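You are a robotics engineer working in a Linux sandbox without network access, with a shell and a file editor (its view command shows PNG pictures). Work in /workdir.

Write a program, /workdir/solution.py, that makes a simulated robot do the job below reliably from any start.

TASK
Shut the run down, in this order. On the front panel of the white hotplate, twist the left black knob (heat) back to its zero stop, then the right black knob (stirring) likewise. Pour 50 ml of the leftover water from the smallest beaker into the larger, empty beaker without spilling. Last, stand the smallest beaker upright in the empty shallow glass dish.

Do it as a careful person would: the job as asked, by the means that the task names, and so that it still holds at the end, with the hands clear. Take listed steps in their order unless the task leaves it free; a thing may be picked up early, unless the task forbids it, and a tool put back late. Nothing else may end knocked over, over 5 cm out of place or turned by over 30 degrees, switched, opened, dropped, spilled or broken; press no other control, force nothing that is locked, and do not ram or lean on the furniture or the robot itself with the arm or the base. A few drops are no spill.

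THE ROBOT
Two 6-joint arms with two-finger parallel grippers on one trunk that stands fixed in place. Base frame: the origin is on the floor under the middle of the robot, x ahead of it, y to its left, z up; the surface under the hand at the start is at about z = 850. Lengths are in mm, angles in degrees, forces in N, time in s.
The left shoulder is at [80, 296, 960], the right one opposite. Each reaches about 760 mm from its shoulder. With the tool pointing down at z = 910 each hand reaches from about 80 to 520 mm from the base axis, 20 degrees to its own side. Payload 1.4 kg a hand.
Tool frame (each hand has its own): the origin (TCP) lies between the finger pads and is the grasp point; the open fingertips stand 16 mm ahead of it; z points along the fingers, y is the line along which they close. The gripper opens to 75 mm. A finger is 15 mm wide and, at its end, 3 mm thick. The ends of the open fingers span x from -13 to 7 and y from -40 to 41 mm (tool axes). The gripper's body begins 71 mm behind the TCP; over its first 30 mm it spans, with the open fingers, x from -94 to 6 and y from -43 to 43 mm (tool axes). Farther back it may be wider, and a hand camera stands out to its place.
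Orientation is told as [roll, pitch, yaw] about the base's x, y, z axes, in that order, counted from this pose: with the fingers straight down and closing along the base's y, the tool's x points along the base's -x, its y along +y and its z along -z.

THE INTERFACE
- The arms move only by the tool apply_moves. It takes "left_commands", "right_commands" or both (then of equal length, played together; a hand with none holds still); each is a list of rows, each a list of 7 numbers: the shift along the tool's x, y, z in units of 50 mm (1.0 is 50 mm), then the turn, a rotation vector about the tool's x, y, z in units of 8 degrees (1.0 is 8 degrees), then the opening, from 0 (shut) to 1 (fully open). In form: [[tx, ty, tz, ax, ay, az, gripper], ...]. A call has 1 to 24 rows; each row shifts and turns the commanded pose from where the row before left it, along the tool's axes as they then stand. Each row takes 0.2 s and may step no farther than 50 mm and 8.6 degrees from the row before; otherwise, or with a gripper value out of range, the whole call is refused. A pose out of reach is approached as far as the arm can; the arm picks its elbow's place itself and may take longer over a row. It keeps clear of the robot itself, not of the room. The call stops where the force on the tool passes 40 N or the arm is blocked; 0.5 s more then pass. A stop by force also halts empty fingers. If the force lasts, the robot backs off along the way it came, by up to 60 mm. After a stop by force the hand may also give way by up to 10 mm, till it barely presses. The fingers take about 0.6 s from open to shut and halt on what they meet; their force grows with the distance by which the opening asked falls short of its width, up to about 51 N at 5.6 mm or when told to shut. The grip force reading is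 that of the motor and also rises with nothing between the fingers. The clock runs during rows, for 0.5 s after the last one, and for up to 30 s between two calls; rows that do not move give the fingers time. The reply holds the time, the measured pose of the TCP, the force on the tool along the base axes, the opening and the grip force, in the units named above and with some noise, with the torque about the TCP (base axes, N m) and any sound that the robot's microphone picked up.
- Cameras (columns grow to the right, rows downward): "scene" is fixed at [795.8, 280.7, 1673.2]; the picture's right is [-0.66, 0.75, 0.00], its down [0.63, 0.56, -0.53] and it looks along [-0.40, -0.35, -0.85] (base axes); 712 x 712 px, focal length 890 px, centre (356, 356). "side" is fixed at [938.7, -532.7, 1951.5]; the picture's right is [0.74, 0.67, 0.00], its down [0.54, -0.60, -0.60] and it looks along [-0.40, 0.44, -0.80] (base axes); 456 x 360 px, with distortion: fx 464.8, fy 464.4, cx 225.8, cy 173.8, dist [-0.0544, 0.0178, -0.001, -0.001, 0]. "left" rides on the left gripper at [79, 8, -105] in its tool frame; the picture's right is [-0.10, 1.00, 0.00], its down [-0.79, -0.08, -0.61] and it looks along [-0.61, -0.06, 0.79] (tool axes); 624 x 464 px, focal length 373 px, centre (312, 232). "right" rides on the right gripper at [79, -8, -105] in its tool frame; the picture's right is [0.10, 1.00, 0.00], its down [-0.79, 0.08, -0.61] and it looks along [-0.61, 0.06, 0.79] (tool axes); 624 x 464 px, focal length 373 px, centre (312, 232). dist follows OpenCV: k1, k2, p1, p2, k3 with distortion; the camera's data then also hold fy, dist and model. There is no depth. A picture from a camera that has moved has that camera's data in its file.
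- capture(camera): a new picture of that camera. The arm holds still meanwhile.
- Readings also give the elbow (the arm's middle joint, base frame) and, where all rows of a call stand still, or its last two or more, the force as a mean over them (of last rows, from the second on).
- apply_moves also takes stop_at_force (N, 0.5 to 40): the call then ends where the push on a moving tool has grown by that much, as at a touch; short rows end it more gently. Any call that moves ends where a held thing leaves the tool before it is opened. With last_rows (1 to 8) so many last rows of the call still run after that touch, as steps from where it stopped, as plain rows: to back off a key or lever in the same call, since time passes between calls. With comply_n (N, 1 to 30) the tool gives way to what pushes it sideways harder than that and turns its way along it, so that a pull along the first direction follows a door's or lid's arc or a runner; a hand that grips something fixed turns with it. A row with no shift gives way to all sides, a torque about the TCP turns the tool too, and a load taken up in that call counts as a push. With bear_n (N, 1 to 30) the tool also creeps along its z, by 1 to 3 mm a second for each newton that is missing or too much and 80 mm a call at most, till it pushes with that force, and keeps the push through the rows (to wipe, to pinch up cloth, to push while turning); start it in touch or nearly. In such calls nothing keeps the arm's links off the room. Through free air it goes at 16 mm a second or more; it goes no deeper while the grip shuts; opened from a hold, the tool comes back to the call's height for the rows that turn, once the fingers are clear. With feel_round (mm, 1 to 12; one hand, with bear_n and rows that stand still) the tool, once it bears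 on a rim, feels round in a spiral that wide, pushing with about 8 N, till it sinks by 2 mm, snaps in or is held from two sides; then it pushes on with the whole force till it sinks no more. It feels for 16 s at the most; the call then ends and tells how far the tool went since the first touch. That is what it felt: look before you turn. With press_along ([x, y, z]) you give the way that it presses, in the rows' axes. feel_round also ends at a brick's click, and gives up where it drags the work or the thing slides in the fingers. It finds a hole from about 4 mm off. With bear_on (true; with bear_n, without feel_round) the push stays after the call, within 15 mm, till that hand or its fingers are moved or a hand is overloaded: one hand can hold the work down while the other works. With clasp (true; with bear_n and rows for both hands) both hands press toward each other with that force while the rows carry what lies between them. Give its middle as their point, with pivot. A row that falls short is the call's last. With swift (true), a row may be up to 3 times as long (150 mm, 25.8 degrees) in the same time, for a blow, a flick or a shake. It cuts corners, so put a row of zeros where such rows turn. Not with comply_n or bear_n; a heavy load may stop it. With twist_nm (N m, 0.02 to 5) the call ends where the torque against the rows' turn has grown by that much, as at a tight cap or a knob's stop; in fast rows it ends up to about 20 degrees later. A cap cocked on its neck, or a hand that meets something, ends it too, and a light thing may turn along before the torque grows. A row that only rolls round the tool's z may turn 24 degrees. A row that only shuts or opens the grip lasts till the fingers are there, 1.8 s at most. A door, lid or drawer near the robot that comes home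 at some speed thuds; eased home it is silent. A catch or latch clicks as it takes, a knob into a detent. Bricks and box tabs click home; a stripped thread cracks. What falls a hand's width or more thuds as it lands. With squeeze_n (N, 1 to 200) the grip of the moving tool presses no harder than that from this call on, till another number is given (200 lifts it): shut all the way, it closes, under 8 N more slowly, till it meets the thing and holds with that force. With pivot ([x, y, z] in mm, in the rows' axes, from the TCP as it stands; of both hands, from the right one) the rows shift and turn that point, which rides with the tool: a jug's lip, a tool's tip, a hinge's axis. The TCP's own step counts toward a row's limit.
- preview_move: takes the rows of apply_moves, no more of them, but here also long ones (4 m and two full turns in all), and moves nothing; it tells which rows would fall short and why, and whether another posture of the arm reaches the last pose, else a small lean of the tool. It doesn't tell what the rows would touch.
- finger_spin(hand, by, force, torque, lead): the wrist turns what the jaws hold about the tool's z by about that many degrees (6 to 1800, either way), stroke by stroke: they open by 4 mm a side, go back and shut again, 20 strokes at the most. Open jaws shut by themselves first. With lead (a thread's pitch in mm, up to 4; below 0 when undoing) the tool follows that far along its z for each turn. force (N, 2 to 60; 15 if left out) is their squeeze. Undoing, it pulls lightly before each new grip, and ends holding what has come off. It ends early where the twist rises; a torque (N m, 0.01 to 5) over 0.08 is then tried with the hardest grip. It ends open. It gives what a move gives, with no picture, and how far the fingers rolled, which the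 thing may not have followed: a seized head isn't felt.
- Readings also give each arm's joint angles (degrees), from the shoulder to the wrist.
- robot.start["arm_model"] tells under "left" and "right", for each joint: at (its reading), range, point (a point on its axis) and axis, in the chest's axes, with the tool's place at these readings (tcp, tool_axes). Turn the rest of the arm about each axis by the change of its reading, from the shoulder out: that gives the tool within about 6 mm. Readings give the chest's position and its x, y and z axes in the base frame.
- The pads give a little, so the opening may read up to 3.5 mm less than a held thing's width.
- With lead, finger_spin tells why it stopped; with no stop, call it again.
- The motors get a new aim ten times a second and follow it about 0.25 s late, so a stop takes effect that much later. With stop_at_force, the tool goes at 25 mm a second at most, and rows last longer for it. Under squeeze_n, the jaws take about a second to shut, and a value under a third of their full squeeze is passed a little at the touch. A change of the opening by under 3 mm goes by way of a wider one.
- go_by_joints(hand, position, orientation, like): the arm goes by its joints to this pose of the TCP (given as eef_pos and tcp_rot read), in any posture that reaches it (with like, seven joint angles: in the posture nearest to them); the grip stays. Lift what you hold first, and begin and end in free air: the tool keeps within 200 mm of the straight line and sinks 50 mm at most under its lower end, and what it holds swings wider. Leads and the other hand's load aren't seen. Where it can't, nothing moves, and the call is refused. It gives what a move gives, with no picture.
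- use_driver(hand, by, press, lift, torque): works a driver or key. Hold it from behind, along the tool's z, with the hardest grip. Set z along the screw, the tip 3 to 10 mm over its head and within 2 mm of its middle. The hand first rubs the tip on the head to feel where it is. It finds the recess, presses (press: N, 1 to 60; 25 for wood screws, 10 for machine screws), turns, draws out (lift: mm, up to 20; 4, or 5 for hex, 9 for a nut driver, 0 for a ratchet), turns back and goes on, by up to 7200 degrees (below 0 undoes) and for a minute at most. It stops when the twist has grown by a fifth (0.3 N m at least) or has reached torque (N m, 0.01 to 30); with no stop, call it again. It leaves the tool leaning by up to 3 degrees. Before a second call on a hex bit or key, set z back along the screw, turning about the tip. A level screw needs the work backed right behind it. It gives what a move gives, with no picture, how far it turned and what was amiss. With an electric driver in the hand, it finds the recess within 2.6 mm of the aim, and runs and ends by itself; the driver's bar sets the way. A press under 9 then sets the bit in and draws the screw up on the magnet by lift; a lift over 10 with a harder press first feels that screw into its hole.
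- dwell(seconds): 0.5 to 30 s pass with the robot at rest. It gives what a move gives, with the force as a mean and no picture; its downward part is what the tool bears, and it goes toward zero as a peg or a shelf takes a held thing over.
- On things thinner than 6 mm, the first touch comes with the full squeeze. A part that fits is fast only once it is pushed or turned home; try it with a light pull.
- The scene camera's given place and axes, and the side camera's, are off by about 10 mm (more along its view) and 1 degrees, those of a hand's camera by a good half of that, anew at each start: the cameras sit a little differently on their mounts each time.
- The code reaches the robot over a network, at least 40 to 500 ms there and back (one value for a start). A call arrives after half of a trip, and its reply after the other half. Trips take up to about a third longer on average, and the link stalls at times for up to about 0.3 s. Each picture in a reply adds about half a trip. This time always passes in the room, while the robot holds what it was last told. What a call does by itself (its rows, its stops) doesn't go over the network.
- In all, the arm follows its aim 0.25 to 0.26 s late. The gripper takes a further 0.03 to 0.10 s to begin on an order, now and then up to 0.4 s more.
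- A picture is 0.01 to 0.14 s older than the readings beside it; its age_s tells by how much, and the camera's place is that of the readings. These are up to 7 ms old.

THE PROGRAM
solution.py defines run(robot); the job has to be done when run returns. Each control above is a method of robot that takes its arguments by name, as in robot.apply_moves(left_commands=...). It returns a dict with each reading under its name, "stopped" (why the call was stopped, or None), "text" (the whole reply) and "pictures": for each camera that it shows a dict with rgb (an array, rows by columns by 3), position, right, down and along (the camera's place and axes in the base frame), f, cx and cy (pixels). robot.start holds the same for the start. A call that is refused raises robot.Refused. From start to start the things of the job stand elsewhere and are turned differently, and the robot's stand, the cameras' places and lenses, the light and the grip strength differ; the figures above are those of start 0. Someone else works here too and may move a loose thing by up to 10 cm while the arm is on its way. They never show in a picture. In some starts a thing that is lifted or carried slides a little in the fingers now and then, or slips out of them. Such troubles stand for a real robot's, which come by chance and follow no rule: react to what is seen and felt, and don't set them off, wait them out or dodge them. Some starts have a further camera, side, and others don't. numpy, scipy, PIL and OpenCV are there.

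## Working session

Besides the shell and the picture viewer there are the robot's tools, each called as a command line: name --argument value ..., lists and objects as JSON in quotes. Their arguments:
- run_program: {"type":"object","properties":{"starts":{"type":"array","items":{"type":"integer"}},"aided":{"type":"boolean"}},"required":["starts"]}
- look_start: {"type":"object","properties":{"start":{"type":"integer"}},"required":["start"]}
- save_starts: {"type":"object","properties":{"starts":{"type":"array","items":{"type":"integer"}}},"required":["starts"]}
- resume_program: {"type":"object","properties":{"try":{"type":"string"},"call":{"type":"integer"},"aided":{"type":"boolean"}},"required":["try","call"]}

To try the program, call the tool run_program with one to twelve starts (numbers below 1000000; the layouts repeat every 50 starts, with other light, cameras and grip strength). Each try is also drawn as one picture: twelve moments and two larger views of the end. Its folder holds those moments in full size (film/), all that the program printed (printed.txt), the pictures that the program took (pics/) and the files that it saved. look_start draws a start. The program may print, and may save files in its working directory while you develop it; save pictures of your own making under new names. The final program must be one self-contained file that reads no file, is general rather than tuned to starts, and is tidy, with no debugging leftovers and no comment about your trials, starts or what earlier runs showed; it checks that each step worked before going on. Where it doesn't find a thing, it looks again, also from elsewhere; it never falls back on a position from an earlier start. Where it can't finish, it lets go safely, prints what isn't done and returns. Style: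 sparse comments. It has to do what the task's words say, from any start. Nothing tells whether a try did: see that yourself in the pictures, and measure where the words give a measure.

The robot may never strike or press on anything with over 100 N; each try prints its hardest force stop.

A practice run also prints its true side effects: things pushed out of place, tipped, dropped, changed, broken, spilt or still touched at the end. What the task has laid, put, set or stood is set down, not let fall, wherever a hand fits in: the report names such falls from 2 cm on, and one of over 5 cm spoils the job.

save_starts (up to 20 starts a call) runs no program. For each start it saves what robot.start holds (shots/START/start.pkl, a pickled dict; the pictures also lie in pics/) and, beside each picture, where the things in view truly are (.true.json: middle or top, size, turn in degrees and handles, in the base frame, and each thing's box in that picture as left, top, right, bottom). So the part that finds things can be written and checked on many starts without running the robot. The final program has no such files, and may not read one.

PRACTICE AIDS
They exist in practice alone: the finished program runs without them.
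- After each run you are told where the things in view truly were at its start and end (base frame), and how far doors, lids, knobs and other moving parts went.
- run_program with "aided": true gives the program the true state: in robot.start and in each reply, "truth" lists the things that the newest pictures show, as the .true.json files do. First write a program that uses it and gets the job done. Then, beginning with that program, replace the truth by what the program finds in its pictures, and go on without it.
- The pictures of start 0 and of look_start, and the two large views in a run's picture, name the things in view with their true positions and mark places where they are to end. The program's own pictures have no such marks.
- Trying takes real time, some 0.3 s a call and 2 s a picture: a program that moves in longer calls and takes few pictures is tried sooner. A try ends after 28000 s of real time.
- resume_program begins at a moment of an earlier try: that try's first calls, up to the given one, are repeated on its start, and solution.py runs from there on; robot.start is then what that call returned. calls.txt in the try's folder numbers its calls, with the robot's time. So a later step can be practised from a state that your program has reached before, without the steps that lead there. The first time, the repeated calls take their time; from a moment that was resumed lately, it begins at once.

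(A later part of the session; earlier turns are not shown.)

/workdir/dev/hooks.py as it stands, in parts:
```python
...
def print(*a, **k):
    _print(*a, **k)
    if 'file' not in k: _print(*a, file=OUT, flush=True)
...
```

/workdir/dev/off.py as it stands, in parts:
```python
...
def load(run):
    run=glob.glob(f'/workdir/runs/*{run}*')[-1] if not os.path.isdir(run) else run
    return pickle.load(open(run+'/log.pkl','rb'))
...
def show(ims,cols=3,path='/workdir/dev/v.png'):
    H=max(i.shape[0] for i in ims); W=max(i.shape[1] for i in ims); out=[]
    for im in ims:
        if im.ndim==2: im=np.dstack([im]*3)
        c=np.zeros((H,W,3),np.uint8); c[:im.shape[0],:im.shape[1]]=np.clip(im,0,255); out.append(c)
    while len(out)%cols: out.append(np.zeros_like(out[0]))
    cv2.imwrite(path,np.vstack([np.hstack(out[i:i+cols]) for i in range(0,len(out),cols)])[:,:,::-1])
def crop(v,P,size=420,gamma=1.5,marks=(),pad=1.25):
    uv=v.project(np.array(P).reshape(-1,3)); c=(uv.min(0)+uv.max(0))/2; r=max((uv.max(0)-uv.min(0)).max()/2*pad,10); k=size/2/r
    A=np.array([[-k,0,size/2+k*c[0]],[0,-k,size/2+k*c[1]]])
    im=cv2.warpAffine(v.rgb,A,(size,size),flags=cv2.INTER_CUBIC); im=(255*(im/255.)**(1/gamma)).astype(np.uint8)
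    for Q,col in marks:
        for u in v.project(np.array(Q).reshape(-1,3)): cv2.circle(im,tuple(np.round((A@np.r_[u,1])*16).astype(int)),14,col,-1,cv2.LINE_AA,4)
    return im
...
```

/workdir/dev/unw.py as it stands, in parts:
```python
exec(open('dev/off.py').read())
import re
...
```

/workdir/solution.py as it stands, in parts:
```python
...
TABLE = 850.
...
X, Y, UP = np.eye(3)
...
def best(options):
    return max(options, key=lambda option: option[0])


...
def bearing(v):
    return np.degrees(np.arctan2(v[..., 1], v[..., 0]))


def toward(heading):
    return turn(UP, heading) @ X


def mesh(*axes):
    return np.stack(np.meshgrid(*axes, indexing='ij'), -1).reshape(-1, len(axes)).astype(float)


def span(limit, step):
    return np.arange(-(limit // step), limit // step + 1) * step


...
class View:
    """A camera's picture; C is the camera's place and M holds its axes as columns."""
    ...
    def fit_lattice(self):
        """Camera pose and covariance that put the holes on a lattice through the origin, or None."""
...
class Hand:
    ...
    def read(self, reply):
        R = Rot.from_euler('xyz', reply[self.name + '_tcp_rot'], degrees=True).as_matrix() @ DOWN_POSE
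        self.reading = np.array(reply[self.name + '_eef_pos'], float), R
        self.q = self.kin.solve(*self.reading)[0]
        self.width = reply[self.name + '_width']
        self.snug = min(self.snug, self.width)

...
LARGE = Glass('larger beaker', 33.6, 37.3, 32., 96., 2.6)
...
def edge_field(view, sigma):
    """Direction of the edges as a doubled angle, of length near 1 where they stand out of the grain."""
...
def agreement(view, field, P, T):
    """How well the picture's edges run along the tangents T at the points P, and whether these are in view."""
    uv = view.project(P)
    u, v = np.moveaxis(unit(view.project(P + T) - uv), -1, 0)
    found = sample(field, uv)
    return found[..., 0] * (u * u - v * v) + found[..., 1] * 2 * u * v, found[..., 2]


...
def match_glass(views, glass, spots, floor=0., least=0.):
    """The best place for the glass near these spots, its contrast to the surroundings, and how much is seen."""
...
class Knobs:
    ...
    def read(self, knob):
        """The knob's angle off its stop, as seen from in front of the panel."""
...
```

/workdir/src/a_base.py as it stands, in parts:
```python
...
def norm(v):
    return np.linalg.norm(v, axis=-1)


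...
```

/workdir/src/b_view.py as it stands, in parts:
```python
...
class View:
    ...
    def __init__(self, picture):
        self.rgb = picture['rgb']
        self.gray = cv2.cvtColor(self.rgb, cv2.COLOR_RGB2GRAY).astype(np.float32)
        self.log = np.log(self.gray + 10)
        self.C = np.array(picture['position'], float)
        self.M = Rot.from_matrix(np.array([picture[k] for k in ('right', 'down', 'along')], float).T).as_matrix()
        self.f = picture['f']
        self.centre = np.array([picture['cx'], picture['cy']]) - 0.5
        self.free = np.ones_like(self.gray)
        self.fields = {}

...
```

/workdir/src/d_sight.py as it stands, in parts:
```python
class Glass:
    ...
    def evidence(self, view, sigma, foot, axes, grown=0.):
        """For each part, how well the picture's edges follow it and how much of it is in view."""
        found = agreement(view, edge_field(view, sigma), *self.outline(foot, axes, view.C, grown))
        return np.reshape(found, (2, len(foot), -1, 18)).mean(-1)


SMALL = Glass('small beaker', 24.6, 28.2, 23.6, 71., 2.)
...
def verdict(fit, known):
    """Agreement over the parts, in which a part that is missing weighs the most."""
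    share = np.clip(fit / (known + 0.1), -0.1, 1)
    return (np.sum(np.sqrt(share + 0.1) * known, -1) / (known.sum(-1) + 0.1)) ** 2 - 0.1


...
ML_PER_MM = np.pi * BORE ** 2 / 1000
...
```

run_program --starts '[40,41,42,43,44,45,46,47,48,49]'

```text
start 40: the program ran to its end; ended at 322 s after 172 calls; force stops 0; side effects: none; picture: runs/032_start40/film.png
truly, at the start (base frame, mm): heat knob middle [614.0, 238.0, 922.0], turned to 90.0 degrees (shut 0.0, open 280.0); stirring speed knob middle [614.0, 192.0, 922.0], turned to 90.0 degrees (shut 0.0, open 280.0); small beaker middle [541.0, 71.0, 886.0], turned 79.0 degrees; medium beaker middle [506.0, -41.0, 898.0], turned -87.0 degrees; petri dish middle [374.0, 40.0, 857.0], turned -159.0 degrees; purge tube connector middle [682.0, 215.0, 1019.0], turned -90.0 degrees; hotplate stirrer middle [708.0, 215.0, 1051.0], turned -90.0 degrees; paper strip middle [748.0, -268.0, 850.0], its own corners [[718.0, 4.0, 850.0], [719.0, -540.0, 850.0], [777.0, -540.0, 850.0], [776.0, 4.0, 850.0]], 100% lying open; purge tube middle [715.0, 262.0, 1036.0]; cell stand middle [750.0, 218.0, 953.0], turned -90.0 degrees; vent tube connector middle [748.0, 252.0, 1004.0], turned -90.0 degrees; glass cell middle [761.0, 208.0, 988.0], turned -90.0 degrees; vent tube middle [752.0, 298.0, 1028.0]; cell cap middle [748.0, 215.0, 1024.0], turned -90.0 degrees; rinse beaker middle [802.0, 350.0, 895.0], turned -108.0 degrees
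truly, at the end (base frame, mm): heat knob middle [614.0, 238.0, 922.0], turned to 0.0 degrees (shut 0.0, open 280.0); stirring speed knob middle [614.0, 192.0, 922.0], turned to -0.0 degrees (shut 0.0, open 280.0); small beaker middle [374.0, 40.0, 890.0], turned 98.0 degrees; medium beaker middle [506.0, -41.0, 898.0], turned -87.0 degrees; petri dish middle [375.0, 41.0, 857.0], turned -159.0 degrees; red crocodile clip middle [571.0, -421.0, 855.0], turned 0.0 degrees; purge tube connector middle [682.0, 215.0, 1019.0], turned -90.0 degrees; purge tube middle [715.0, 262.0, 1036.0]; cell cap middle [748.0, 215.0, 1024.0], turned -90.0 degrees; hotplate stirrer middle [708.0, 215.0, 1051.0], turned -90.0 degrees; vent tube connector middle [748.0, 252.0, 1004.0], turned -90.0 degrees; glass cell middle [761.0, 208.0, 988.0], turned -90.0 degrees; vent tube middle [752.0, 298.0, 1028.0]; cell stand middle [750.0, 218.0, 953.0], turned -90.0 degrees
truly, parts that move: heat knob turns from 0 (shut) to 280 (open) degrees: 90 at the start, -0 to 90 on the way, 0 at the end; stirring speed knob turns from 0 (shut) to 280 (open) degrees: 90 at the start, -0 to 90 on the way, -0 at the end; boss head clamp slides from -40 (shut) to 60 (open) mm: -20 at the start, -20 to -20 on the way, -20 at the end; clamp thumb screw turns from 0 (shut) to 180 (open) degrees: 0 at the start, 0 to 0 on the way, 0 at the end
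Starting the step over: the beaker has slid in the fingers.
Done, with about 49 ml poured.

start 41: the program ran to its end; ended at 220 s after 139 calls; force stops 0; side effects: none; picture: runs/032_start41/film.png
truly, at the start (base frame, mm): heat knob middle [664.0, 188.0, 922.0], turned to 90.0 degrees (shut 0.0, open 280.0); stirring speed knob middle [664.0, 142.0, 922.0], turned to 90.0 degrees (shut 0.0, open 280.0); small beaker middle [532.0, -24.0, 886.0], turned -125.0 degrees; medium beaker middle [608.0, -285.0, 898.0], turned 166.0 degrees; petri dish middle [407.0, 163.0, 857.0], turned -24.0 degrees; red crocodile clip middle [621.0, -471.0, 855.0], turned 0.0 degrees; purge tube connector middle [732.0, 165.0, 1019.0], turned -90.0 degrees; hotplate stirrer middle [758.0, 165.0, 1051.0], turned -90.0 degrees; paper strip middle [798.0, -318.0, 850.0], its own corners [[768.0, -46.0, 850.0], [769.0, -590.0, 850.0], [827.0, -590.0, 850.0], [826.0, -46.0, 850.0]], 100% lying open; purge tube middle [765.0, 212.0, 1036.0]; cell stand middle [800.0, 168.0, 953.0], turned -90.0 degrees; vent tube middle [802.0, 248.0, 1028.0]; glass cell middle [811.0, 158.0, 988.0], turned -90.0 degrees; cell cap middle [798.0, 165.0, 1024.0], turned -90.0 degrees
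truly, at the end (base frame, mm): heat knob middle [664.0, 188.0, 922.0], turned to 0.0 degrees (shut 0.0, open 280.0); stirring speed knob middle [664.0, 142.0, 922.0], turned to 0.1 degrees (shut 0.0, open 280.0); small beaker middle [405.0, 161.0, 890.0], turned -82.0 degrees; medium beaker middle [608.0, -285.0, 898.0], turned 166.0 degrees; petri dish middle [407.0, 163.0, 857.0], turned -24.0 degrees; red crocodile clip middle [621.0, -471.0, 855.0], turned 0.0 degrees; purge tube connector middle [732.0, 165.0, 1019.0], turned -90.0 degrees
truly, parts that move: heat knob turns from 0 (shut) to 280 (open) degrees: 90 at the start, -0 to 90 on the way, 0 at the end; stirring speed knob turns from 0 (shut) to 280 (open) degrees: 90 at the start, -0 to 90 on the way, 0.1 at the end; boss head clamp slides from -40 (shut) to 60 (open) mm: -20 at the start, -20 to -20 on the way, -20 at the end; clamp thumb screw turns from 0 (shut) to 180 (open) degrees: 0 at the start, 0 to 0 on the way, 0 at the end
Done, with about 50 ml poured.

start 42: the program ran to its end; ended at 284 s after 163 calls; force stops 0; side effects: none; picture: runs/032_start42/film.png
truly, at the start (base frame, mm): heat knob middle [664.0, 238.0, 922.0], turned to 90.0 degrees (shut 0.0, open 280.0); stirring speed knob middle [664.0, 192.0, 922.0], turned to 90.0 degrees (shut 0.0, open 280.0); small beaker middle [606.0, 72.0, 886.0], turned 129.0 degrees; medium beaker middle [504.0, -174.0, 898.0], turned 87.0 degrees; petri dish middle [386.0, 207.0, 857.0], turned 57.0 degrees; red crocodile clip middle [621.0, -421.0, 855.0], turned 0.0 degrees; purge tube connector middle [732.0, 215.0, 1019.0], turned -90.0 degrees; hotplate stirrer middle [758.0, 215.0, 1051.0],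 turned -90.0 degrees; purge tube middle [765.0, 262.0, 1036.0]; paper strip middle [798.0, -268.0, 850.0], its own corners [[768.0, 4.0, 850.0], [769.0, -540.0, 850.0], [827.0, -540.0, 850.0], [826.0, 4.0, 850.0]], 100% lying open; cell stand middle [800.0, 218.0, 953.0], turned -90.0 degrees; glass cell middle [811.0, 208.0, 988.0], turned -90.0 degrees; vent tube middle [802.0, 298.0, 1028.0]; red lead middle [695.0, -612.0, 852.0]; cell cap middle [798.0, 215.0, 1024.0], turned -90.0 degrees
truly, at the end (base frame, mm): heat knob middle [664.0, 238.0, 922.0], turned to 0.0 degrees (shut 0.0, open 280.0); stirring speed knob middle [664.0, 192.0, 922.0], turned to 0.2 degrees (shut 0.0, open 280.0); small beaker middle [387.0, 204.0, 890.0], turned -163.0 degrees; medium beaker middle [504.0, -174.0, 898.0], turned 87.0 degrees; petri dish middle [386.0, 207.0, 857.0], turned 57.0 degrees; red crocodile clip middle [621.0, -421.0, 855.0], turned 0.0 degrees; purge tube connector middle [732.0, 215.0, 1019.0], turned -90.0 degrees; purge tube middle [765.0, 262.0, 1036.0]
truly, parts that move: heat knob turns from 0 (shut) to 280 (open) degrees: 90 at the start, -0 to 90 on the way, 0 at the end; stirring speed knob turns from 0 (shut) to 280 (open) degrees: 90 at the start, -0 to 90.1 on the way, 0.2 at the end; boss head clamp slides from -40 (shut) to 60 (open) mm: -20 at the start, -20 to -20 on the way, -20 at the end; clamp thumb screw turns from 0 (shut) to 180 (open) degrees: 0 at the start, 0 to 0 on the way, 0 at the end
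Done, with about 51 ml poured.

start 43: the program ran to its end; ended at 255 s after 147 calls; force stops 0; side effects: none; picture: runs/032_start43/film.png
truly, at the start (base frame, mm): heat knob middle [664.0, 138.0, 922.0], turned to 90.0 degrees (shut 0.0, open 280.0); stirring speed knob middle [664.0, 92.0, 922.0], turned to 90.0 degrees (shut 0.0, open 280.0); small beaker middle [592.0, -42.0, 886.0], turned 167.0 degrees; medium beaker middle [496.0, -213.0, 898.0], turned 3.0 degrees; petri dish middle [440.0, 28.0, 857.0], turned -140.0 degrees; purge tube connector middle [732.0, 115.0, 1019.0], turned -90.0 degrees; hotplate stirrer middle [758.0, 115.0, 1051.0], turned -90.0 degrees; purge tube middle [765.0, 162.0, 1036.0]; cell stand middle [800.0, 118.0, 953.0], turned -90.0 degrees; glass cell middle [811.0, 108.0, 988.0], turned -90.0 degrees; vent tube middle [802.0, 198.0, 1028.0]; cell cap middle [798.0, 115.0, 1024.0], turned -90.0 degrees
truly, at the end (base frame, mm): heat knob middle [664.0, 138.0, 922.0], turned to 0.0 degrees (shut 0.0, open 280.0); stirring speed knob middle [664.0, 92.0, 922.0], turned to -0.0 degrees (shut 0.0, open 280.0); small beaker middle [434.0, 26.0, 890.0], turned -165.0 degrees; medium beaker middle [496.0, -213.0, 898.0], turned 3.0 degrees; petri dish middle [440.0, 28.0, 857.0], turned -140.0 degrees; purge tube connector middle [732.0, 115.0, 1019.0], turned -90.0 degrees
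truly, parts that move: heat knob turns from 0 (shut) to 280 (open) degrees: 90 at the start, -0 to 90 on the way, 0 at the end; stirring speed knob turns from 0 (shut) to 280 (open) degrees: 90 at the start, -0 to 90 on the way, -0 at the end; boss head clamp slides from -40 (shut) to 60 (open) mm: -20 at the start, -20 to -20 on the way, -20 at the end; clamp thumb screw turns from 0 (shut) to 180 (open) degrees: 0 at the start, 0 to 0 on the way, 0 at the end
Done, with about 49 ml poured.

start 44: the program ran to its end; ended at 248 s after 159 calls; force stops 0; side effects: none; picture: runs/032_start44/film.png
truly, at the start (base frame, mm): heat knob middle [664.0, 138.0, 922.0], turned to 90.0 degrees (shut 0.0, open 280.0); stirring speed knob middle [664.0, 92.0, 922.0], turned to 90.0 degrees (shut 0.0, open 280.0); small beaker middle [549.0, 1.0, 886.0], turned -15.0 degrees; medium beaker middle [485.0, -166.0, 898.0], turned -60.0 degrees; petri dish middle [485.0, 157.0, 857.0], turned 20.0 degrees; purge tube connector middle [732.0, 115.0, 1019.0], turned -90.0 degrees; hotplate stirrer middle [758.0, 115.0, 1051.0], turned -90.0 degrees; paper strip middle [798.0, -368.0, 850.0], its own corners [[768.0, -96.0, 850.0], [769.0, -640.0, 850.0], [827.0, -640.0, 850.0], [826.0, -96.0, 850.0]], 100% lying open; purge tube middle [765.0, 162.0, 1036.0]; cell stand middle [800.0, 118.0, 953.0], turned -90.0 degrees; vent tube connector middle [798.0, 152.0, 1004.0], turned -90.0 degrees; glass cell middle [811.0, 108.0, 988.0], turned -90.0 degrees; vent tube middle [802.0, 198.0, 1028.0]; cell cap middle [798.0, 115.0, 1024.0], turned -90.0 degrees
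truly, at the end (base frame, mm): heat knob middle [664.0, 138.0, 922.0], turned to 0.0 degrees (shut 0.0, open 280.0); stirring speed knob middle [664.0, 92.0, 922.0], turned to -0.0 degrees (shut 0.0, open 280.0); small beaker middle [483.0, 157.0, 890.0], turned 19.0 degrees; medium beaker middle [485.0, -166.0, 898.0], turned -60.0 degrees; petri dish middle [485.0, 157.0, 857.0], turned 20.0 degrees; purge tube connector middle [732.0, 115.0, 1019.0], turned -90.0 degrees; purge tube middle [765.0, 162.0, 1036.0]
truly, parts that move: heat knob turns from 0 (shut) to 280 (open) degrees: 90 at the start, -0 to 90 on the way, 0 at the end; stirring speed knob turns from 0 (shut) to 280 (open) degrees: 90 at the start, -0 to 90 on the way, -0 at the end; boss head clamp slides from -40 (shut) to 60 (open) mm: -20 at the start, -20 to -20 on the way, -20 at the end; clamp thumb screw turns from 0 (shut) to 180 (open) degrees: 0 at the start, 0 to 0 on the way, 0 at the end
Done, with about 51 ml poured.

start 45: the program ran to its end; ended at 247 s after 146 calls; force stops 0; side effects: none; picture: runs/032_start45/film.png
truly, at the start (base frame, mm): heat knob middle [664.0, 238.0, 922.0], turned to 90.0 degrees (shut 0.0, open 280.0); stirring speed knob middle [664.0, 192.0, 922.0], turned to 90.0 degrees (shut 0.0, open 280.0); small beaker middle [525.0, 144.0, 886.0], turned -119.0 degrees; medium beaker middle [593.0, -154.0, 898.0], turned -5.0 degrees; petri dish middle [479.0, 40.0, 857.0], turned 102.0 degrees; red crocodile clip middle [621.0, -421.0, 855.0], turned 0.0 degrees; purge tube connector middle [732.0, 215.0, 1019.0], turned -90.0 degrees; hotplate stirrer middle [758.0, 215.0, 1051.0], turned -90.0 degrees; purge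 tube middle [765.0, 262.0, 1036.0]; paper strip middle [798.0, -268.0, 850.0], its own corners [[768.0, 4.0, 850.0], [769.0, -540.0, 850.0], [827.0, -540.0, 850.0], [826.0, 4.0, 850.0]], 100% lying open; cell stand middle [800.0, 218.0, 953.0], turned -90.0 degrees; glass cell middle [811.0, 208.0, 988.0], turned -90.0 degrees; vent tube middle [802.0, 298.0, 1028.0]; red lead middle [695.0, -612.0, 852.0]; cell cap middle [798.0, 215.0, 1024.0], turned -90.0 degrees
truly, at the end (base frame, mm): heat knob middle [664.0, 238.0, 922.0], turned to 0.0 degrees (shut 0.0, open 280.0); stirring speed knob middle [664.0, 192.0, 922.0], turned to -0.0 degrees (shut 0.0, open 280.0); small beaker middle [477.0, 35.0, 890.0], turned -141.0 degrees; medium beaker middle [593.0, -154.0, 898.0], turned -5.0 degrees; petri dish middle [479.0, 40.0, 857.0], turned 102.0 degrees; red crocodile clip middle [621.0, -421.0, 855.0], turned 0.0 degrees; purge tube connector middle [732.0, 215.0, 1019.0], turned -90.0 degrees
truly, parts that move: heat knob turns from 0 (shut) to 280 (open) degrees: 90 at the start, -0 to 90 on the way, 0 at the end; stirring speed knob turns from 0 (shut) to 280 (open) degrees: 90 at the start, -0 to 90 on the way, -0 at the end; boss head clamp slides from -40 (shut) to 60 (open) mm: -20 at the start, -20 to -20 on the way, -20 at the end; clamp thumb screw turns from 0 (shut) to 180 (open) degrees: 0 at the start, 0 to 0 on the way, 0 at the end
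Starting the step over: the beaker has slid in the fingers.
Done, with about 49 ml poured.

start 46: the program ran to its end; ended at 232 s after 160 calls; force stops 0; side effects: none; picture: runs/032_start46/film.png
truly, at the start (base frame, mm): heat knob middle [664.0, 138.0, 922.0], turned to 90.0 degrees (shut 0.0, open 280.0); stirring speed knob middle [664.0, 92.0, 922.0], turned to 90.0 degrees (shut 0.0, open 280.0); small beaker middle [610.0, -36.0, 886.0], turned -142.0 degrees; medium beaker middle [508.0, -105.0, 898.0], turned 69.0 degrees; petri dish middle [506.0, 72.0, 857.0], turned 88.0 degrees; purge tube connector middle [732.0, 115.0, 1019.0], turned -90.0 degrees; hotplate stirrer middle [758.0, 115.0, 1051.0], turned -90.0 degrees; paper strip middle [798.0, -368.0, 850.0], its own corners [[768.0, -96.0, 850.0], [769.0, -640.0, 850.0], [827.0, -640.0, 850.0], [826.0, -96.0, 850.0]], 100% lying open; purge tube middle [765.0, 162.0, 1036.0]; cell stand middle [800.0, 118.0, 953.0], turned -90.0 degrees; vent tube connector middle [798.0, 152.0, 1004.0], turned -90.0 degrees; vent tube middle [802.0, 198.0, 1028.0]; glass cell middle [811.0, 108.0, 988.0], turned -90.0 degrees; cell cap middle [798.0, 115.0, 1024.0], turned -90.0 degrees
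truly, at the end (base frame, mm): heat knob middle [664.0, 138.0, 922.0], turned to 0.0 degrees (shut 0.0, open 280.0); stirring speed knob middle [664.0, 92.0, 922.0], turned to 0.0 degrees (shut 0.0, open 280.0); small beaker middle [505.0, 74.0, 890.0], turned -133.0 degrees; medium beaker middle [508.0, -105.0, 898.0], turned 69.0 degrees; petri dish middle [507.0, 72.0, 857.0], turned 88.0 degrees; purge tube connector middle [732.0, 115.0, 1019.0], turned -90.0 degrees; red crocodile clip middle [621.0, -521.0, 855.0], turned 0.0 degrees; purge tube middle [765.0, 162.0, 1036.0]
truly, parts that move: heat knob turns from 0 (shut) to 280 (open) degrees: 90 at the start, -0 to 90.2 on the way, 0 at the end; stirring speed knob turns from 0 (shut) to 280 (open) degrees: 90 at the start, -0 to 90.1 on the way, 0 at the end; boss head clamp slides from -40 (shut) to 60 (open) mm: -20 at the start, -20 to -20 on the way, -20 at the end; clamp thumb screw turns from 0 (shut) to 180 (open) degrees: 0 at the start, 0 to 0 on the way, 0 at the end
Done, with about 50 ml poured.

start 47: the program ran to its end; ended at 262 s after 145 calls; force stops 0; side effects: none; picture: runs/032_start47/film.png
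truly, at the start (base frame, mm): heat knob middle [664.0, 138.0, 922.0], turned to 90.0 degrees (shut 0.0, open 280.0); stirring speed knob middle [664.0, 92.0, 922.0], turned to 90.0 degrees (shut 0.0, open 280.0); small beaker middle [540.0, -38.0, 886.0], turned 116.0 degrees; medium beaker middle [539.0, -286.0, 898.0], turned -133.0 degrees; petri dish middle [402.0, 93.0, 857.0], turned -14.0 degrees; red crocodile clip middle [621.0, -521.0, 855.0], turned 0.0 degrees; purge tube connector middle [732.0, 115.0, 1019.0], turned -90.0 degrees; hotplate stirrer middle [758.0, 115.0, 1051.0], turned -90.0 degrees; paper strip middle [798.0, -368.0, 850.0], its own corners [[768.0, -96.0, 850.0], [769.0, -640.0, 850.0], [827.0, -640.0, 850.0], [826.0, -96.0, 850.0]], 100% lying open; purge tube middle [765.0, 162.0, 1036.0]; cell stand middle [800.0, 118.0, 953.0], turned -90.0 degrees; vent tube connector middle [798.0, 152.0, 1004.0], turned -90.0 degrees; glass cell middle [811.0, 108.0, 988.0], turned -90.0 degrees; vent tube middle [802.0, 198.0, 1028.0]; cell cap middle [798.0, 115.0, 1024.0], turned -90.0 degrees
truly, at the end (base frame, mm): heat knob middle [664.0, 138.0, 922.0], turned to 0.0 degrees (shut 0.0, open 280.0); stirring speed knob middle [664.0, 92.0, 922.0], turned to 0.0 degrees (shut 0.0, open 280.0); small beaker middle [398.0, 88.0, 890.0], turned 136.0 degrees; medium beaker middle [539.0, -286.0, 898.0], turned -133.0 degrees; petri dish middle [402.0, 93.0, 857.0], turned -14.0 degrees; purge tube connector middle [732.0, 115.0, 1019.0], turned -90.0 degrees; red crocodile clip middle [621.0, -521.0, 855.0], turned 0.0 degrees
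truly, parts that move: heat knob turns from 0 (shut) to 280 (open) degrees: 90 at the start, -0 to 90 on the way, 0 at the end; stirring speed knob turns from 0 (shut) to 280 (open) degrees: 90 at the start, -0 to 90 on the way, 0 at the end; boss head clamp slides from -40 (shut) to 60 (open) mm: -20 at the start, -20 to -20 on the way, -20 at the end; clamp thumb screw turns from 0 (shut) to 180 (open) degrees: 0 at the start, 0 to 0 on the way, 0 at the end
Done, with about 50 ml poured.

start 48: the program ran to its end; ended at 238 s after 145 calls; force stops 0; side effects: none; picture: runs/032_start48/film.png
truly, at the start (base frame, mm): heat knob middle [664.0, 188.0, 922.0], turned to 90.0 degrees (shut 0.0, open 280.0); stirring speed knob middle [664.0, 142.0, 922.0], turned to 90.0 degrees (shut 0.0, open 280.0); small beaker middle [529.0, -37.0, 886.0], turned 20.0 degrees; medium beaker middle [576.0, -234.0, 898.0], turned 18.0 degrees; petri dish middle [405.0, 54.0, 857.0], turned -53.0 degrees; red crocodile clip middle [621.0, -471.0, 855.0], turned 0.0 degrees; purge tube connector middle [732.0, 165.0, 1019.0], turned -90.0 degrees; hotplate stirrer middle [758.0, 165.0, 1051.0], turned -90.0 degrees; paper strip middle [798.0, -318.0, 850.0], its own corners [[768.0, -46.0, 850.0], [769.0, -590.0, 850.0], [827.0, -590.0, 850.0], [826.0, -46.0, 850.0]], 100% lying open; purge tube middle [765.0, 212.0, 1036.0]; cell stand middle [800.0, 168.0, 953.0], turned -90.0 degrees; vent tube middle [802.0, 248.0, 1028.0]; glass cell middle [811.0, 158.0, 988.0], turned -90.0 degrees; cell cap middle [798.0, 165.0, 1024.0], turned -90.0 degrees
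truly, at the end (base frame, mm): heat knob middle [664.0, 188.0, 922.0], turned to 0.0 degrees (shut 0.0, open 280.0); stirring speed knob middle [664.0, 142.0, 922.0], turned to -0.0 degrees (shut 0.0, open 280.0); small beaker middle [404.0, 54.0, 890.0], turned 36.0 degrees; medium beaker middle [576.0, -234.0, 898.0], turned 18.0 degrees; petri dish middle [405.0, 54.0, 857.0], turned -53.0 degrees; red crocodile clip middle [621.0, -471.0, 855.0], turned 0.0 degrees; purge tube connector middle [732.0, 165.0, 1019.0], turned -90.0 degrees; purge tube middle [765.0, 212.0, 1036.0]
truly, parts that move: heat knob turns from 0 (shut) to 280 (open) degrees: 90 at the start, -0 to 90 on the way, 0 at the end; stirring speed knob turns from 0 (shut) to 280 (open) degrees: 90 at the start, -0 to 90 on the way, -0 at the end; boss head clamp slides from -40 (shut) to 60 (open) mm: -20 at the start, -20 to -20 on the way, -20 at the end; clamp thumb screw turns from 0 (shut) to 180 (open) degrees: 0 at the start, 0 to 0 on the way, 0 at the end
Done, with about 50 ml poured.

start 49: the program ran to its end; ended at 262 s after 145 calls; force stops 0; side effects: none; picture: runs/032_start49/film.png
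truly, at the start (base frame, mm): heat knob middle [614.0, 238.0, 922.0], turned to 90.0 degrees (shut 0.0, open 280.0); stirring speed knob middle [614.0, 192.0, 922.0], turned to 90.0 degrees (shut 0.0, open 280.0); small beaker middle [433.0, 21.0, 886.0], turned 153.0 degrees; medium beaker middle [517.0, -127.0, 898.0], turned 151.0 degrees; petri dish middle [472.0, 147.0, 857.0], turned 6.0 degrees; purge tube connector middle [682.0, 215.0, 1019.0], turned -90.0 degrees; hotplate stirrer middle [708.0, 215.0, 1051.0], turned -90.0 degrees; purge tube middle [715.0, 262.0, 1036.0]; paper strip middle [748.0, -268.0, 850.0], its own corners [[718.0, 4.0, 850.0], [719.0, -540.0, 850.0], [777.0, -540.0, 850.0], [776.0, 4.0, 850.0]], 100% lying open; cell stand middle [750.0, 218.0, 953.0], turned -90.0 degrees; glass cell middle [761.0, 208.0, 988.0], turned -90.0 degrees; vent tube middle [752.0, 298.0, 1028.0]; cell cap middle [748.0, 215.0, 1024.0], turned -90.0 degrees; red lead middle [645.0, -612.0, 852.0]; rinse beaker middle [802.0, 350.0, 895.0], turned -108.0 degrees
truly, at the end (base frame, mm): heat knob middle [614.0, 238.0, 922.0], turned to 0.0 degrees (shut 0.0, open 280.0); stirring speed knob middle [614.0, 192.0, 922.0], turned to -0.0 degrees (shut 0.0, open 280.0); small beaker middle [471.0, 146.0, 890.0], turned 160.0 degrees; medium beaker middle [517.0, -127.0, 898.0], turned 151.0 degrees; petri dish middle [472.0, 147.0, 857.0], turned 6.0 degrees; purge tube connector middle [682.0, 215.0, 1019.0], turned -90.0 degrees; purge tube middle [715.0, 262.0, 1036.0]; hotplate stirrer middle [708.0, 215.0, 1051.0], turned -90.0 degrees; cell cap middle [748.0, 215.0, 1024.0], turned -90.0 degrees; vent tube connector middle [748.0, 252.0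, 1004.0], turned -90.0 degrees; glass cell middle [761.0, 208.0, 988.0], turned -90.0 degrees; vent tube middle [752.0, 298.0, 1028.0]
truly, parts that move: heat knob turns from 0 (shut) to 280 (open) degrees: 90 at the start, -0 to 90 on the way, 0 at the end; stirring speed knob turns from 0 (shut) to 280 (open) degrees: 90 at the start, -0 to 90 on the way, -0 at the end; boss head clamp slides from -40 (shut) to 60 (open) mm: -20 at the start, -20 to -20 on the way, -20 at the end; clamp thumb screw turns from 0 (shut) to 180 (open) degrees: 0 at the start, 0 to 0 on the way, 0 at the end
Done, with about 50 ml poured.
```

```bash
cd /workdir && ls runs/032_start41/pics | tail -8; cat > dev/final.py <<'E'
exec(open('dev/off.py').read())
import json
from PIL import Image
BIG={40:(506,-41),41:(608,-285),42:(504,-174),43:(496,-213),44:(485,-166),45:(593,-154),46:(508,-105),47:(539,-286),48:(576,-234),49:(517,-127)}
def pic(f):
    d=json.load(open(f[:-4]+'.json')); d['rgb']=np.array(Image.open(f).convert('RGB')); return d
A=[];B=[]
for s,spot in BIG.items():
    fs=[f for f in sorted(glob.glob(f'runs/032_start{s}/pics/*.png')) if f.endswith(('left.png','right.png'))]
    fs=[f for f in fs if not os.path.basename(f).startswith('000')]
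    found=[]
    for f in fs[-5:]:
        v=View(pic(f)); v.free[300:]=0; fit=v.fit_lattice()
        if not fit: continue
        v.C,v.M=fit[:2]; v.free[:]=1
        p,c,seen=match_glass([v],LARGE,np.array(spot)+mesh(span(40,2.),span(40,2.)))
        if c<0.3 or seen<0.5: continue
        lv=np.arange(8,28,0.2); h=bearing(np.r_[p,0]-v.C); a=h+np.r_[span(70,5.),span(70,5.)+180]
        P=np.r_[p,TABLE]+toward(a)*32.4+lv[:,None,None]*UP
        g,k=agreement(v,edge_field(v,1.),P,toward(a+90)+0*P); sc=g.sum(1)/(k.sum(1)+3); j=sc.argmax()
        found.append((sc[j]*k[j].mean(),lv[j],k[j].mean(),crop(v,np.r_[p,TABLE]+mesh([-36,36],[-36,36],[0,70]),size=250,pad=1.05,marks=[(P[j][::4],(0,255,0))])))
    if found:
        q,l,k,im=best(found); print(s,'level %.1f mm -> %.0f ml (fit %.2f, in view %.2f)'%(l,(l-1.8)*np.pi*32.4**2/1000,q,k))
    else: im=np.zeros((250,250,3),np.uint8); print(s,'no view')
    cv2.putText(im,str(s),(4,18),0,0.6,(0,255,0),2); A.append(im)
    im=cv2.resize(np.array(Image.open(fs[-1]).convert('RGB'))[::-1,::-1][64:464,112:512],(250,250),interpolation=cv2.INTER_AREA)
    im=(255*(im/255.)**(1/1.4)).astype(np.uint8); cv2.putText(im,str(s),(4,18),0,0.6,(0,255,0),2); B.append(im)
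show(A+B,5)
E
python dev/final.py; md5sum solution.py
```

```text
144_scene.json
144_scene.png
146_right.json
146_right.png
147_scene.json
147_scene.png
153_right.json
153_right.png
40 level 16.4 mm -> 48 ml (fit 0.67, in view 0.92)
41 level 13.8 mm -> 40 ml (fit 0.50, in view 0.82)
42 level 16.2 mm -> 47 ml (fit 0.27, in view 0.55)
43 level 8.0 mm -> 20 ml (fit 0.51, in view 1.00)
44 level 17.6 mm -> 52 ml (fit 0.66, in view 1.00)
45 level 8.0 mm -> 20 ml (fit 0.60, in view 1.00)
46 level 17.6 mm -> 52 ml (fit 0.71, in view 1.00)
47 level 14.6 mm -> 42 ml (fit 0.64, in view 1.00)
48 level 16.2 mm -> 47 ml (fit 0.60, in view 1.00)
49 level 9.6 mm -> 26 ml (fit 0.36, in view 0.64)
2ddfa838feb09a019ffd3362c9e1ad8b  solution.py
```

View /workdir/dev/v.png

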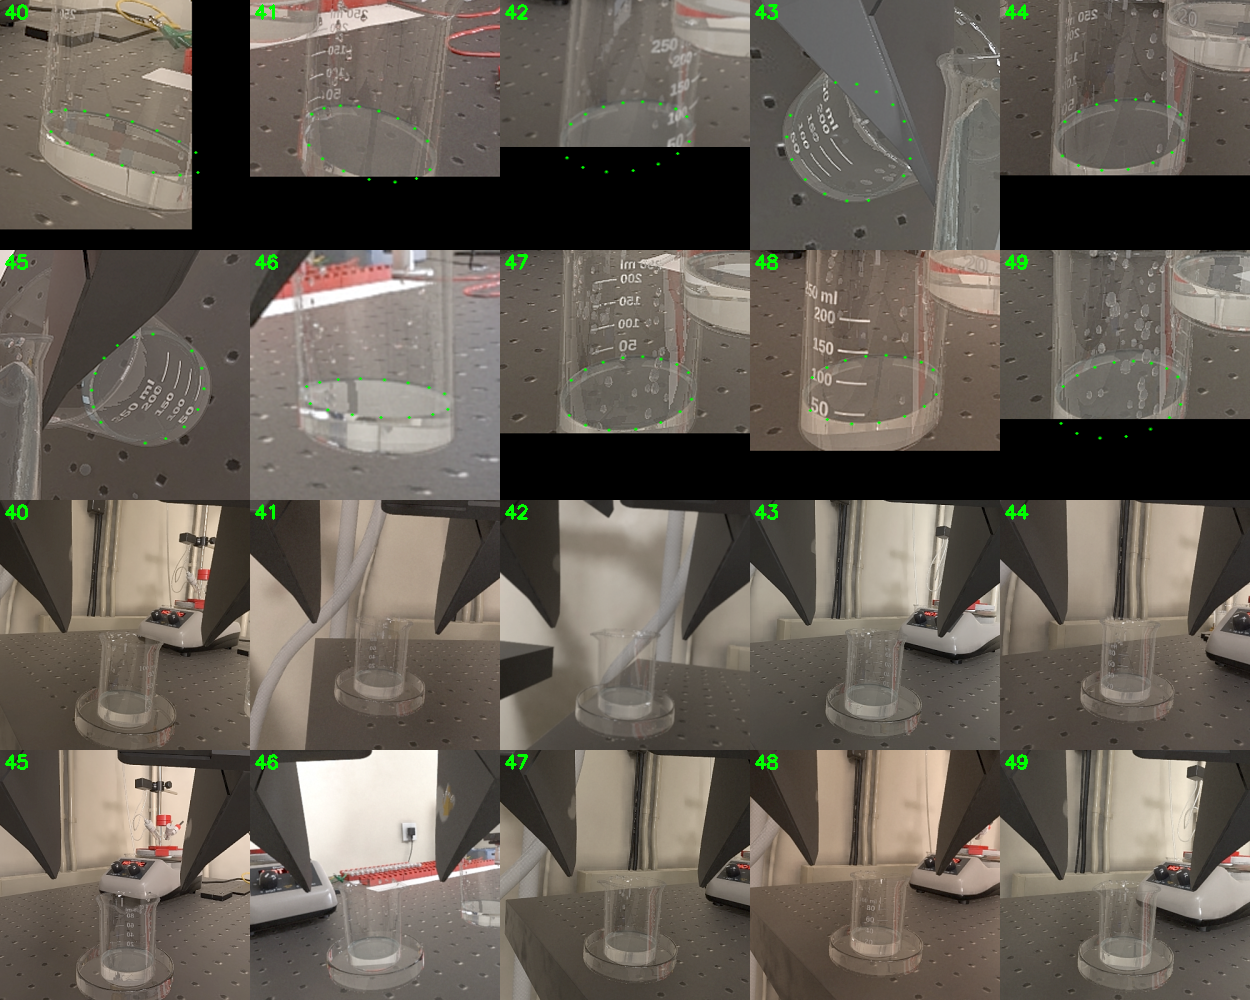

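```bash
cd /workdir && cat > dev/final2.py <<'E'
exec(open('dev/final.py').read().split('A=[];B=[]')[0])
S0={40:(541,71),41:(532,-24),42:(606,72),43:(592,-42),44:(549,1),45:(525,144),46:(610,-36),47:(540,-38),48:(529,-37),49:(433,21)}
S1={40:(374,40),41:(405,161),42:(387,204),43:(434,26),44:(483,157),45:(477,35),46:(505,74),47:(398,88),48:(404,54),49:(471,146)}
def measure(f,glass,spot,floor,ring,lv,least=0.85):
    v=View(pic(f))
    if v.M[2,2]<-0.8: return None
    v.free[300:]=0; fit=v.fit_lattice()
    if not fit: return None
    v.C,v.M=fit[:2]; v.free[:]=1; v.fields={}
    p,c,seen=match_glass([v],glass,np.array(spot)+mesh(span(36,2.),span(36,2.)),floor)
    if c<0.3 or seen<least: return None
    feet=np.r_[p,TABLE+floor]+mesh(span(4,0.5),span(4,0.5),span(3,0.3))
    foot=feet[np.argmax(verdict(*glass.evidence(v,1.,feet,np.eye(3))))]
    a=bearing(foot-v.C)+np.r_[span(70,5.),span(70,5.)+180]
    P=foot+toward(a)*ring+lv[:,None,None]*UP
    g,k=agreement(v,edge_field(v,1.),P,toward(a+90)+0*P); sc=g.mean(1); j=sc.argmax()
    return sc[j],lv[j],crop(v,foot+mesh([-28,28],[-28,28],[0,71]),size=250,pad=1.0,marks=[(P[j][::4],(0,255,0))]),norm(foot-v.C)
A=[];B=[]
for s in S0:
    fs=[f for f in sorted(glob.glob(f'runs/032_start{s}/pics/*.png')) if f.endswith(('left.png','right.png')) and not os.path.basename(f).startswith('000')]
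    near=[f for f in fs if 160<norm(np.array(json.load(open(f[:-4]+'.json'))['position'])-np.r_[S0[s],890])<270 and json.load(open(f[:-4]+'.json'))['position'][2]<985]
    first=[m for m in (measure(f,SMALL,S0[s],0.,23.6,np.arange(25,60,0.2)) for f in near[:4]) if m]
    a=best(first); b=measure(fs[-1],SMALL,S1[s],4.,23.6,np.arange(6,30,0.2),0.6)
    if not b: print(s,'before',a[1],'no fit after'); continue
    print(s,'before %.1f mm (%.2f) after %.1f mm (%.2f) -> %.1f ml'%(a[1],a[0],b[1],b[0],(a[1]-b[1])*ML_PER_MM))
    for L,m in ((A,a),(B,b)): cv2.putText(m[2],str(s),(4,18),0,0.6,(0,255,0),2); L.append(m[2])
show(A+B,5)
E
python dev/final2.py
```

```text
40 before 42.6 mm (0.81) after 12.4 mm (0.69) -> 50.2 ml
41 before 42.4 mm (0.80) after 12.6 mm (0.63) -> 49.5 ml
42 before 42.8 mm (0.85) after 12.8 mm (0.61) -> 49.9 ml
43 before 42.6 mm (0.81) after 13.0 mm (0.75) -> 49.2 mlTraceback (most recent call last):
  File "/workdir/dev/final2.py", line 23, in <module>
    a=best(first); b=measure(fs[-1],SMALL,S1[s],4.,23.6,np.arange(6,30,0.2),0.6)
  File "<string>", line 30, in best
ValueError: max() iterable argument is empty
```

View /workdir/dev/v.png

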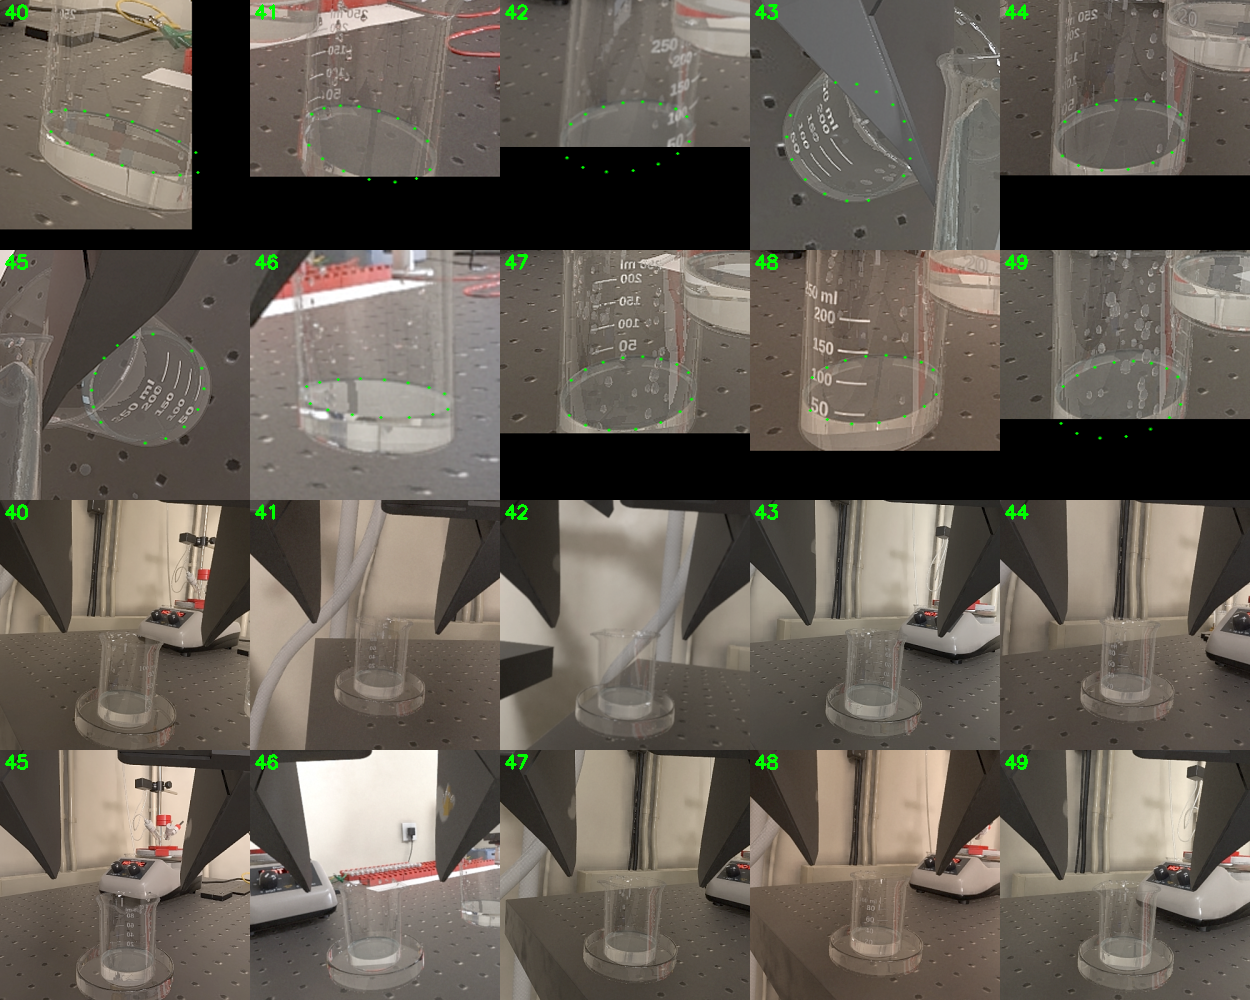

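```bash
cd /workdir && md5sum solution.py good_v2.py && cat dev/final2.py
```

```text
2ddfa838feb09a019ffd3362c9e1ad8b  solution.py
2ddfa838feb09a019ffd3362c9e1ad8b  good_v2.py
exec(open('dev/final.py').read().split('A=[];B=[]')[0])
S0={40:(541,71),41:(532,-24),42:(606,72),43:(592,-42),44:(549,1),45:(525,144),46:(610,-36),47:(540,-38),48:(529,-37),49:(433,21)}
S1={40:(374,40),41:(405,161),42:(387,204),43:(434,26),44:(483,157),45:(477,35),46:(505,74),47:(398,88),48:(404,54),49:(471,146)}
def measure(f,glass,spot,floor,ring,lv,least=0.85):
    v=View(pic(f))
    if v.M[2,2]<-0.8: return None
    v.free[300:]=0; fit=v.fit_lattice()
    if not fit: return None
    v.C,v.M=fit[:2]; v.free[:]=1; v.fields={}
    p,c,seen=match_glass([v],glass,np.array(spot)+mesh(span(36,2.),span(36,2.)),floor)
    if c<0.3 or seen<least: return None
    feet=np.r_[p,TABLE+floor]+mesh(span(4,0.5),span(4,0.5),span(3,0.3))
    foot=feet[np.argmax(verdict(*glass.evidence(v,1.,feet,np.eye(3))))]
    a=bearing(foot-v.C)+np.r_[span(70,5.),span(70,5.)+180]
    P=foot+toward(a)*ring+lv[:,None,None]*UP
    g,k=agreement(v,edge_field(v,1.),P,toward(a+90)+0*P); sc=g.mean(1); j=sc.argmax()
    return sc[j],lv[j],crop(v,foot+mesh([-28,28],[-28,28],[0,71]),size=250,pad=1.0,marks=[(P[j][::4],(0,255,0))]),norm(foot-v.C)
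A=[];B=[]
for s in S0:
    fs=[f for f in sorted(glob.glob(f'runs/032_start{s}/pics/*.png')) if f.endswith(('left.png','right.png')) and not os.path.basename(f).startswith('000')]
    near=[f for f in fs if 160<norm(np.array(json.load(open(f[:-4]+'.json'))['position'])-np.r_[S0[s],890])<270 and json.load(open(f[:-4]+'.json'))['position'][2]<985]
    first=[m for m in (measure(f,SMALL,S0[s],0.,23.6,np.arange(25,60,0.2)) for f in near[:4]) if m]
    a=best(first); b=measure(fs[-1],SMALL,S1[s],4.,23.6,np.arange(6,30,0.2),0.6)
    if not b: print(s,'before',a[1],'no fit after'); continue
    print(s,'before %.1f mm (%.2f) after %.1f mm (%.2f) -> %.1f ml'%(a[1],a[0],b[1],b[0],(a[1]-b[1])*ML_PER_MM))
    for L,m in ((A,a),(B,b)): cv2.putText(m[2],str(s),(4,18),0,0.6,(0,255,0),2); L.append(m[2])
show(A+B,5)
```

```bash
cd /workdir && ls runs/032 && ls runs/032/* | head -60
```

```text
ls: cannot access 'runs/032': No such file or directory
```

```bash
cd /workdir && sed -i 's/for f in near\[:4\])/for f in near)/; s/^    a=best(first); b=/    if not first: print(s,"no usable before picture",len(near)); continue\n    a=best(first); b=/' dev/final2.py && timeout 550 python3 dev/final2.py; ls -la dev/v.png
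```

```text
40 before 42.6 mm (0.81) after 12.4 mm (0.69) -> 50.2 ml
41 before 42.4 mm (0.80) after 12.6 mm (0.63) -> 49.5 ml
42 before 42.8 mm (0.85) after 12.8 mm (0.61) -> 49.9 ml
43 before 42.6 mm (0.81) after 13.0 mm (0.75) -> 49.2 ml
44 before 41.99999999999994 no fit after
45 before 42.2 mm (0.82) after 13.0 mm (0.68) -> 48.5 ml
46 before 43.4 mm (0.79) after 12.0 mm (0.70) -> 52.2 ml
47 before 42.8 mm (0.86) after 13.2 mm (0.70) -> 49.2 ml
48 before 42.399999999999935 no fit after
49 before 43.4 mm (0.83) after 12.2 mm (0.67) -> 51.9 ml
-rw-r--r-- 1 agent agent 1510260 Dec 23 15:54 dev/v.png
```

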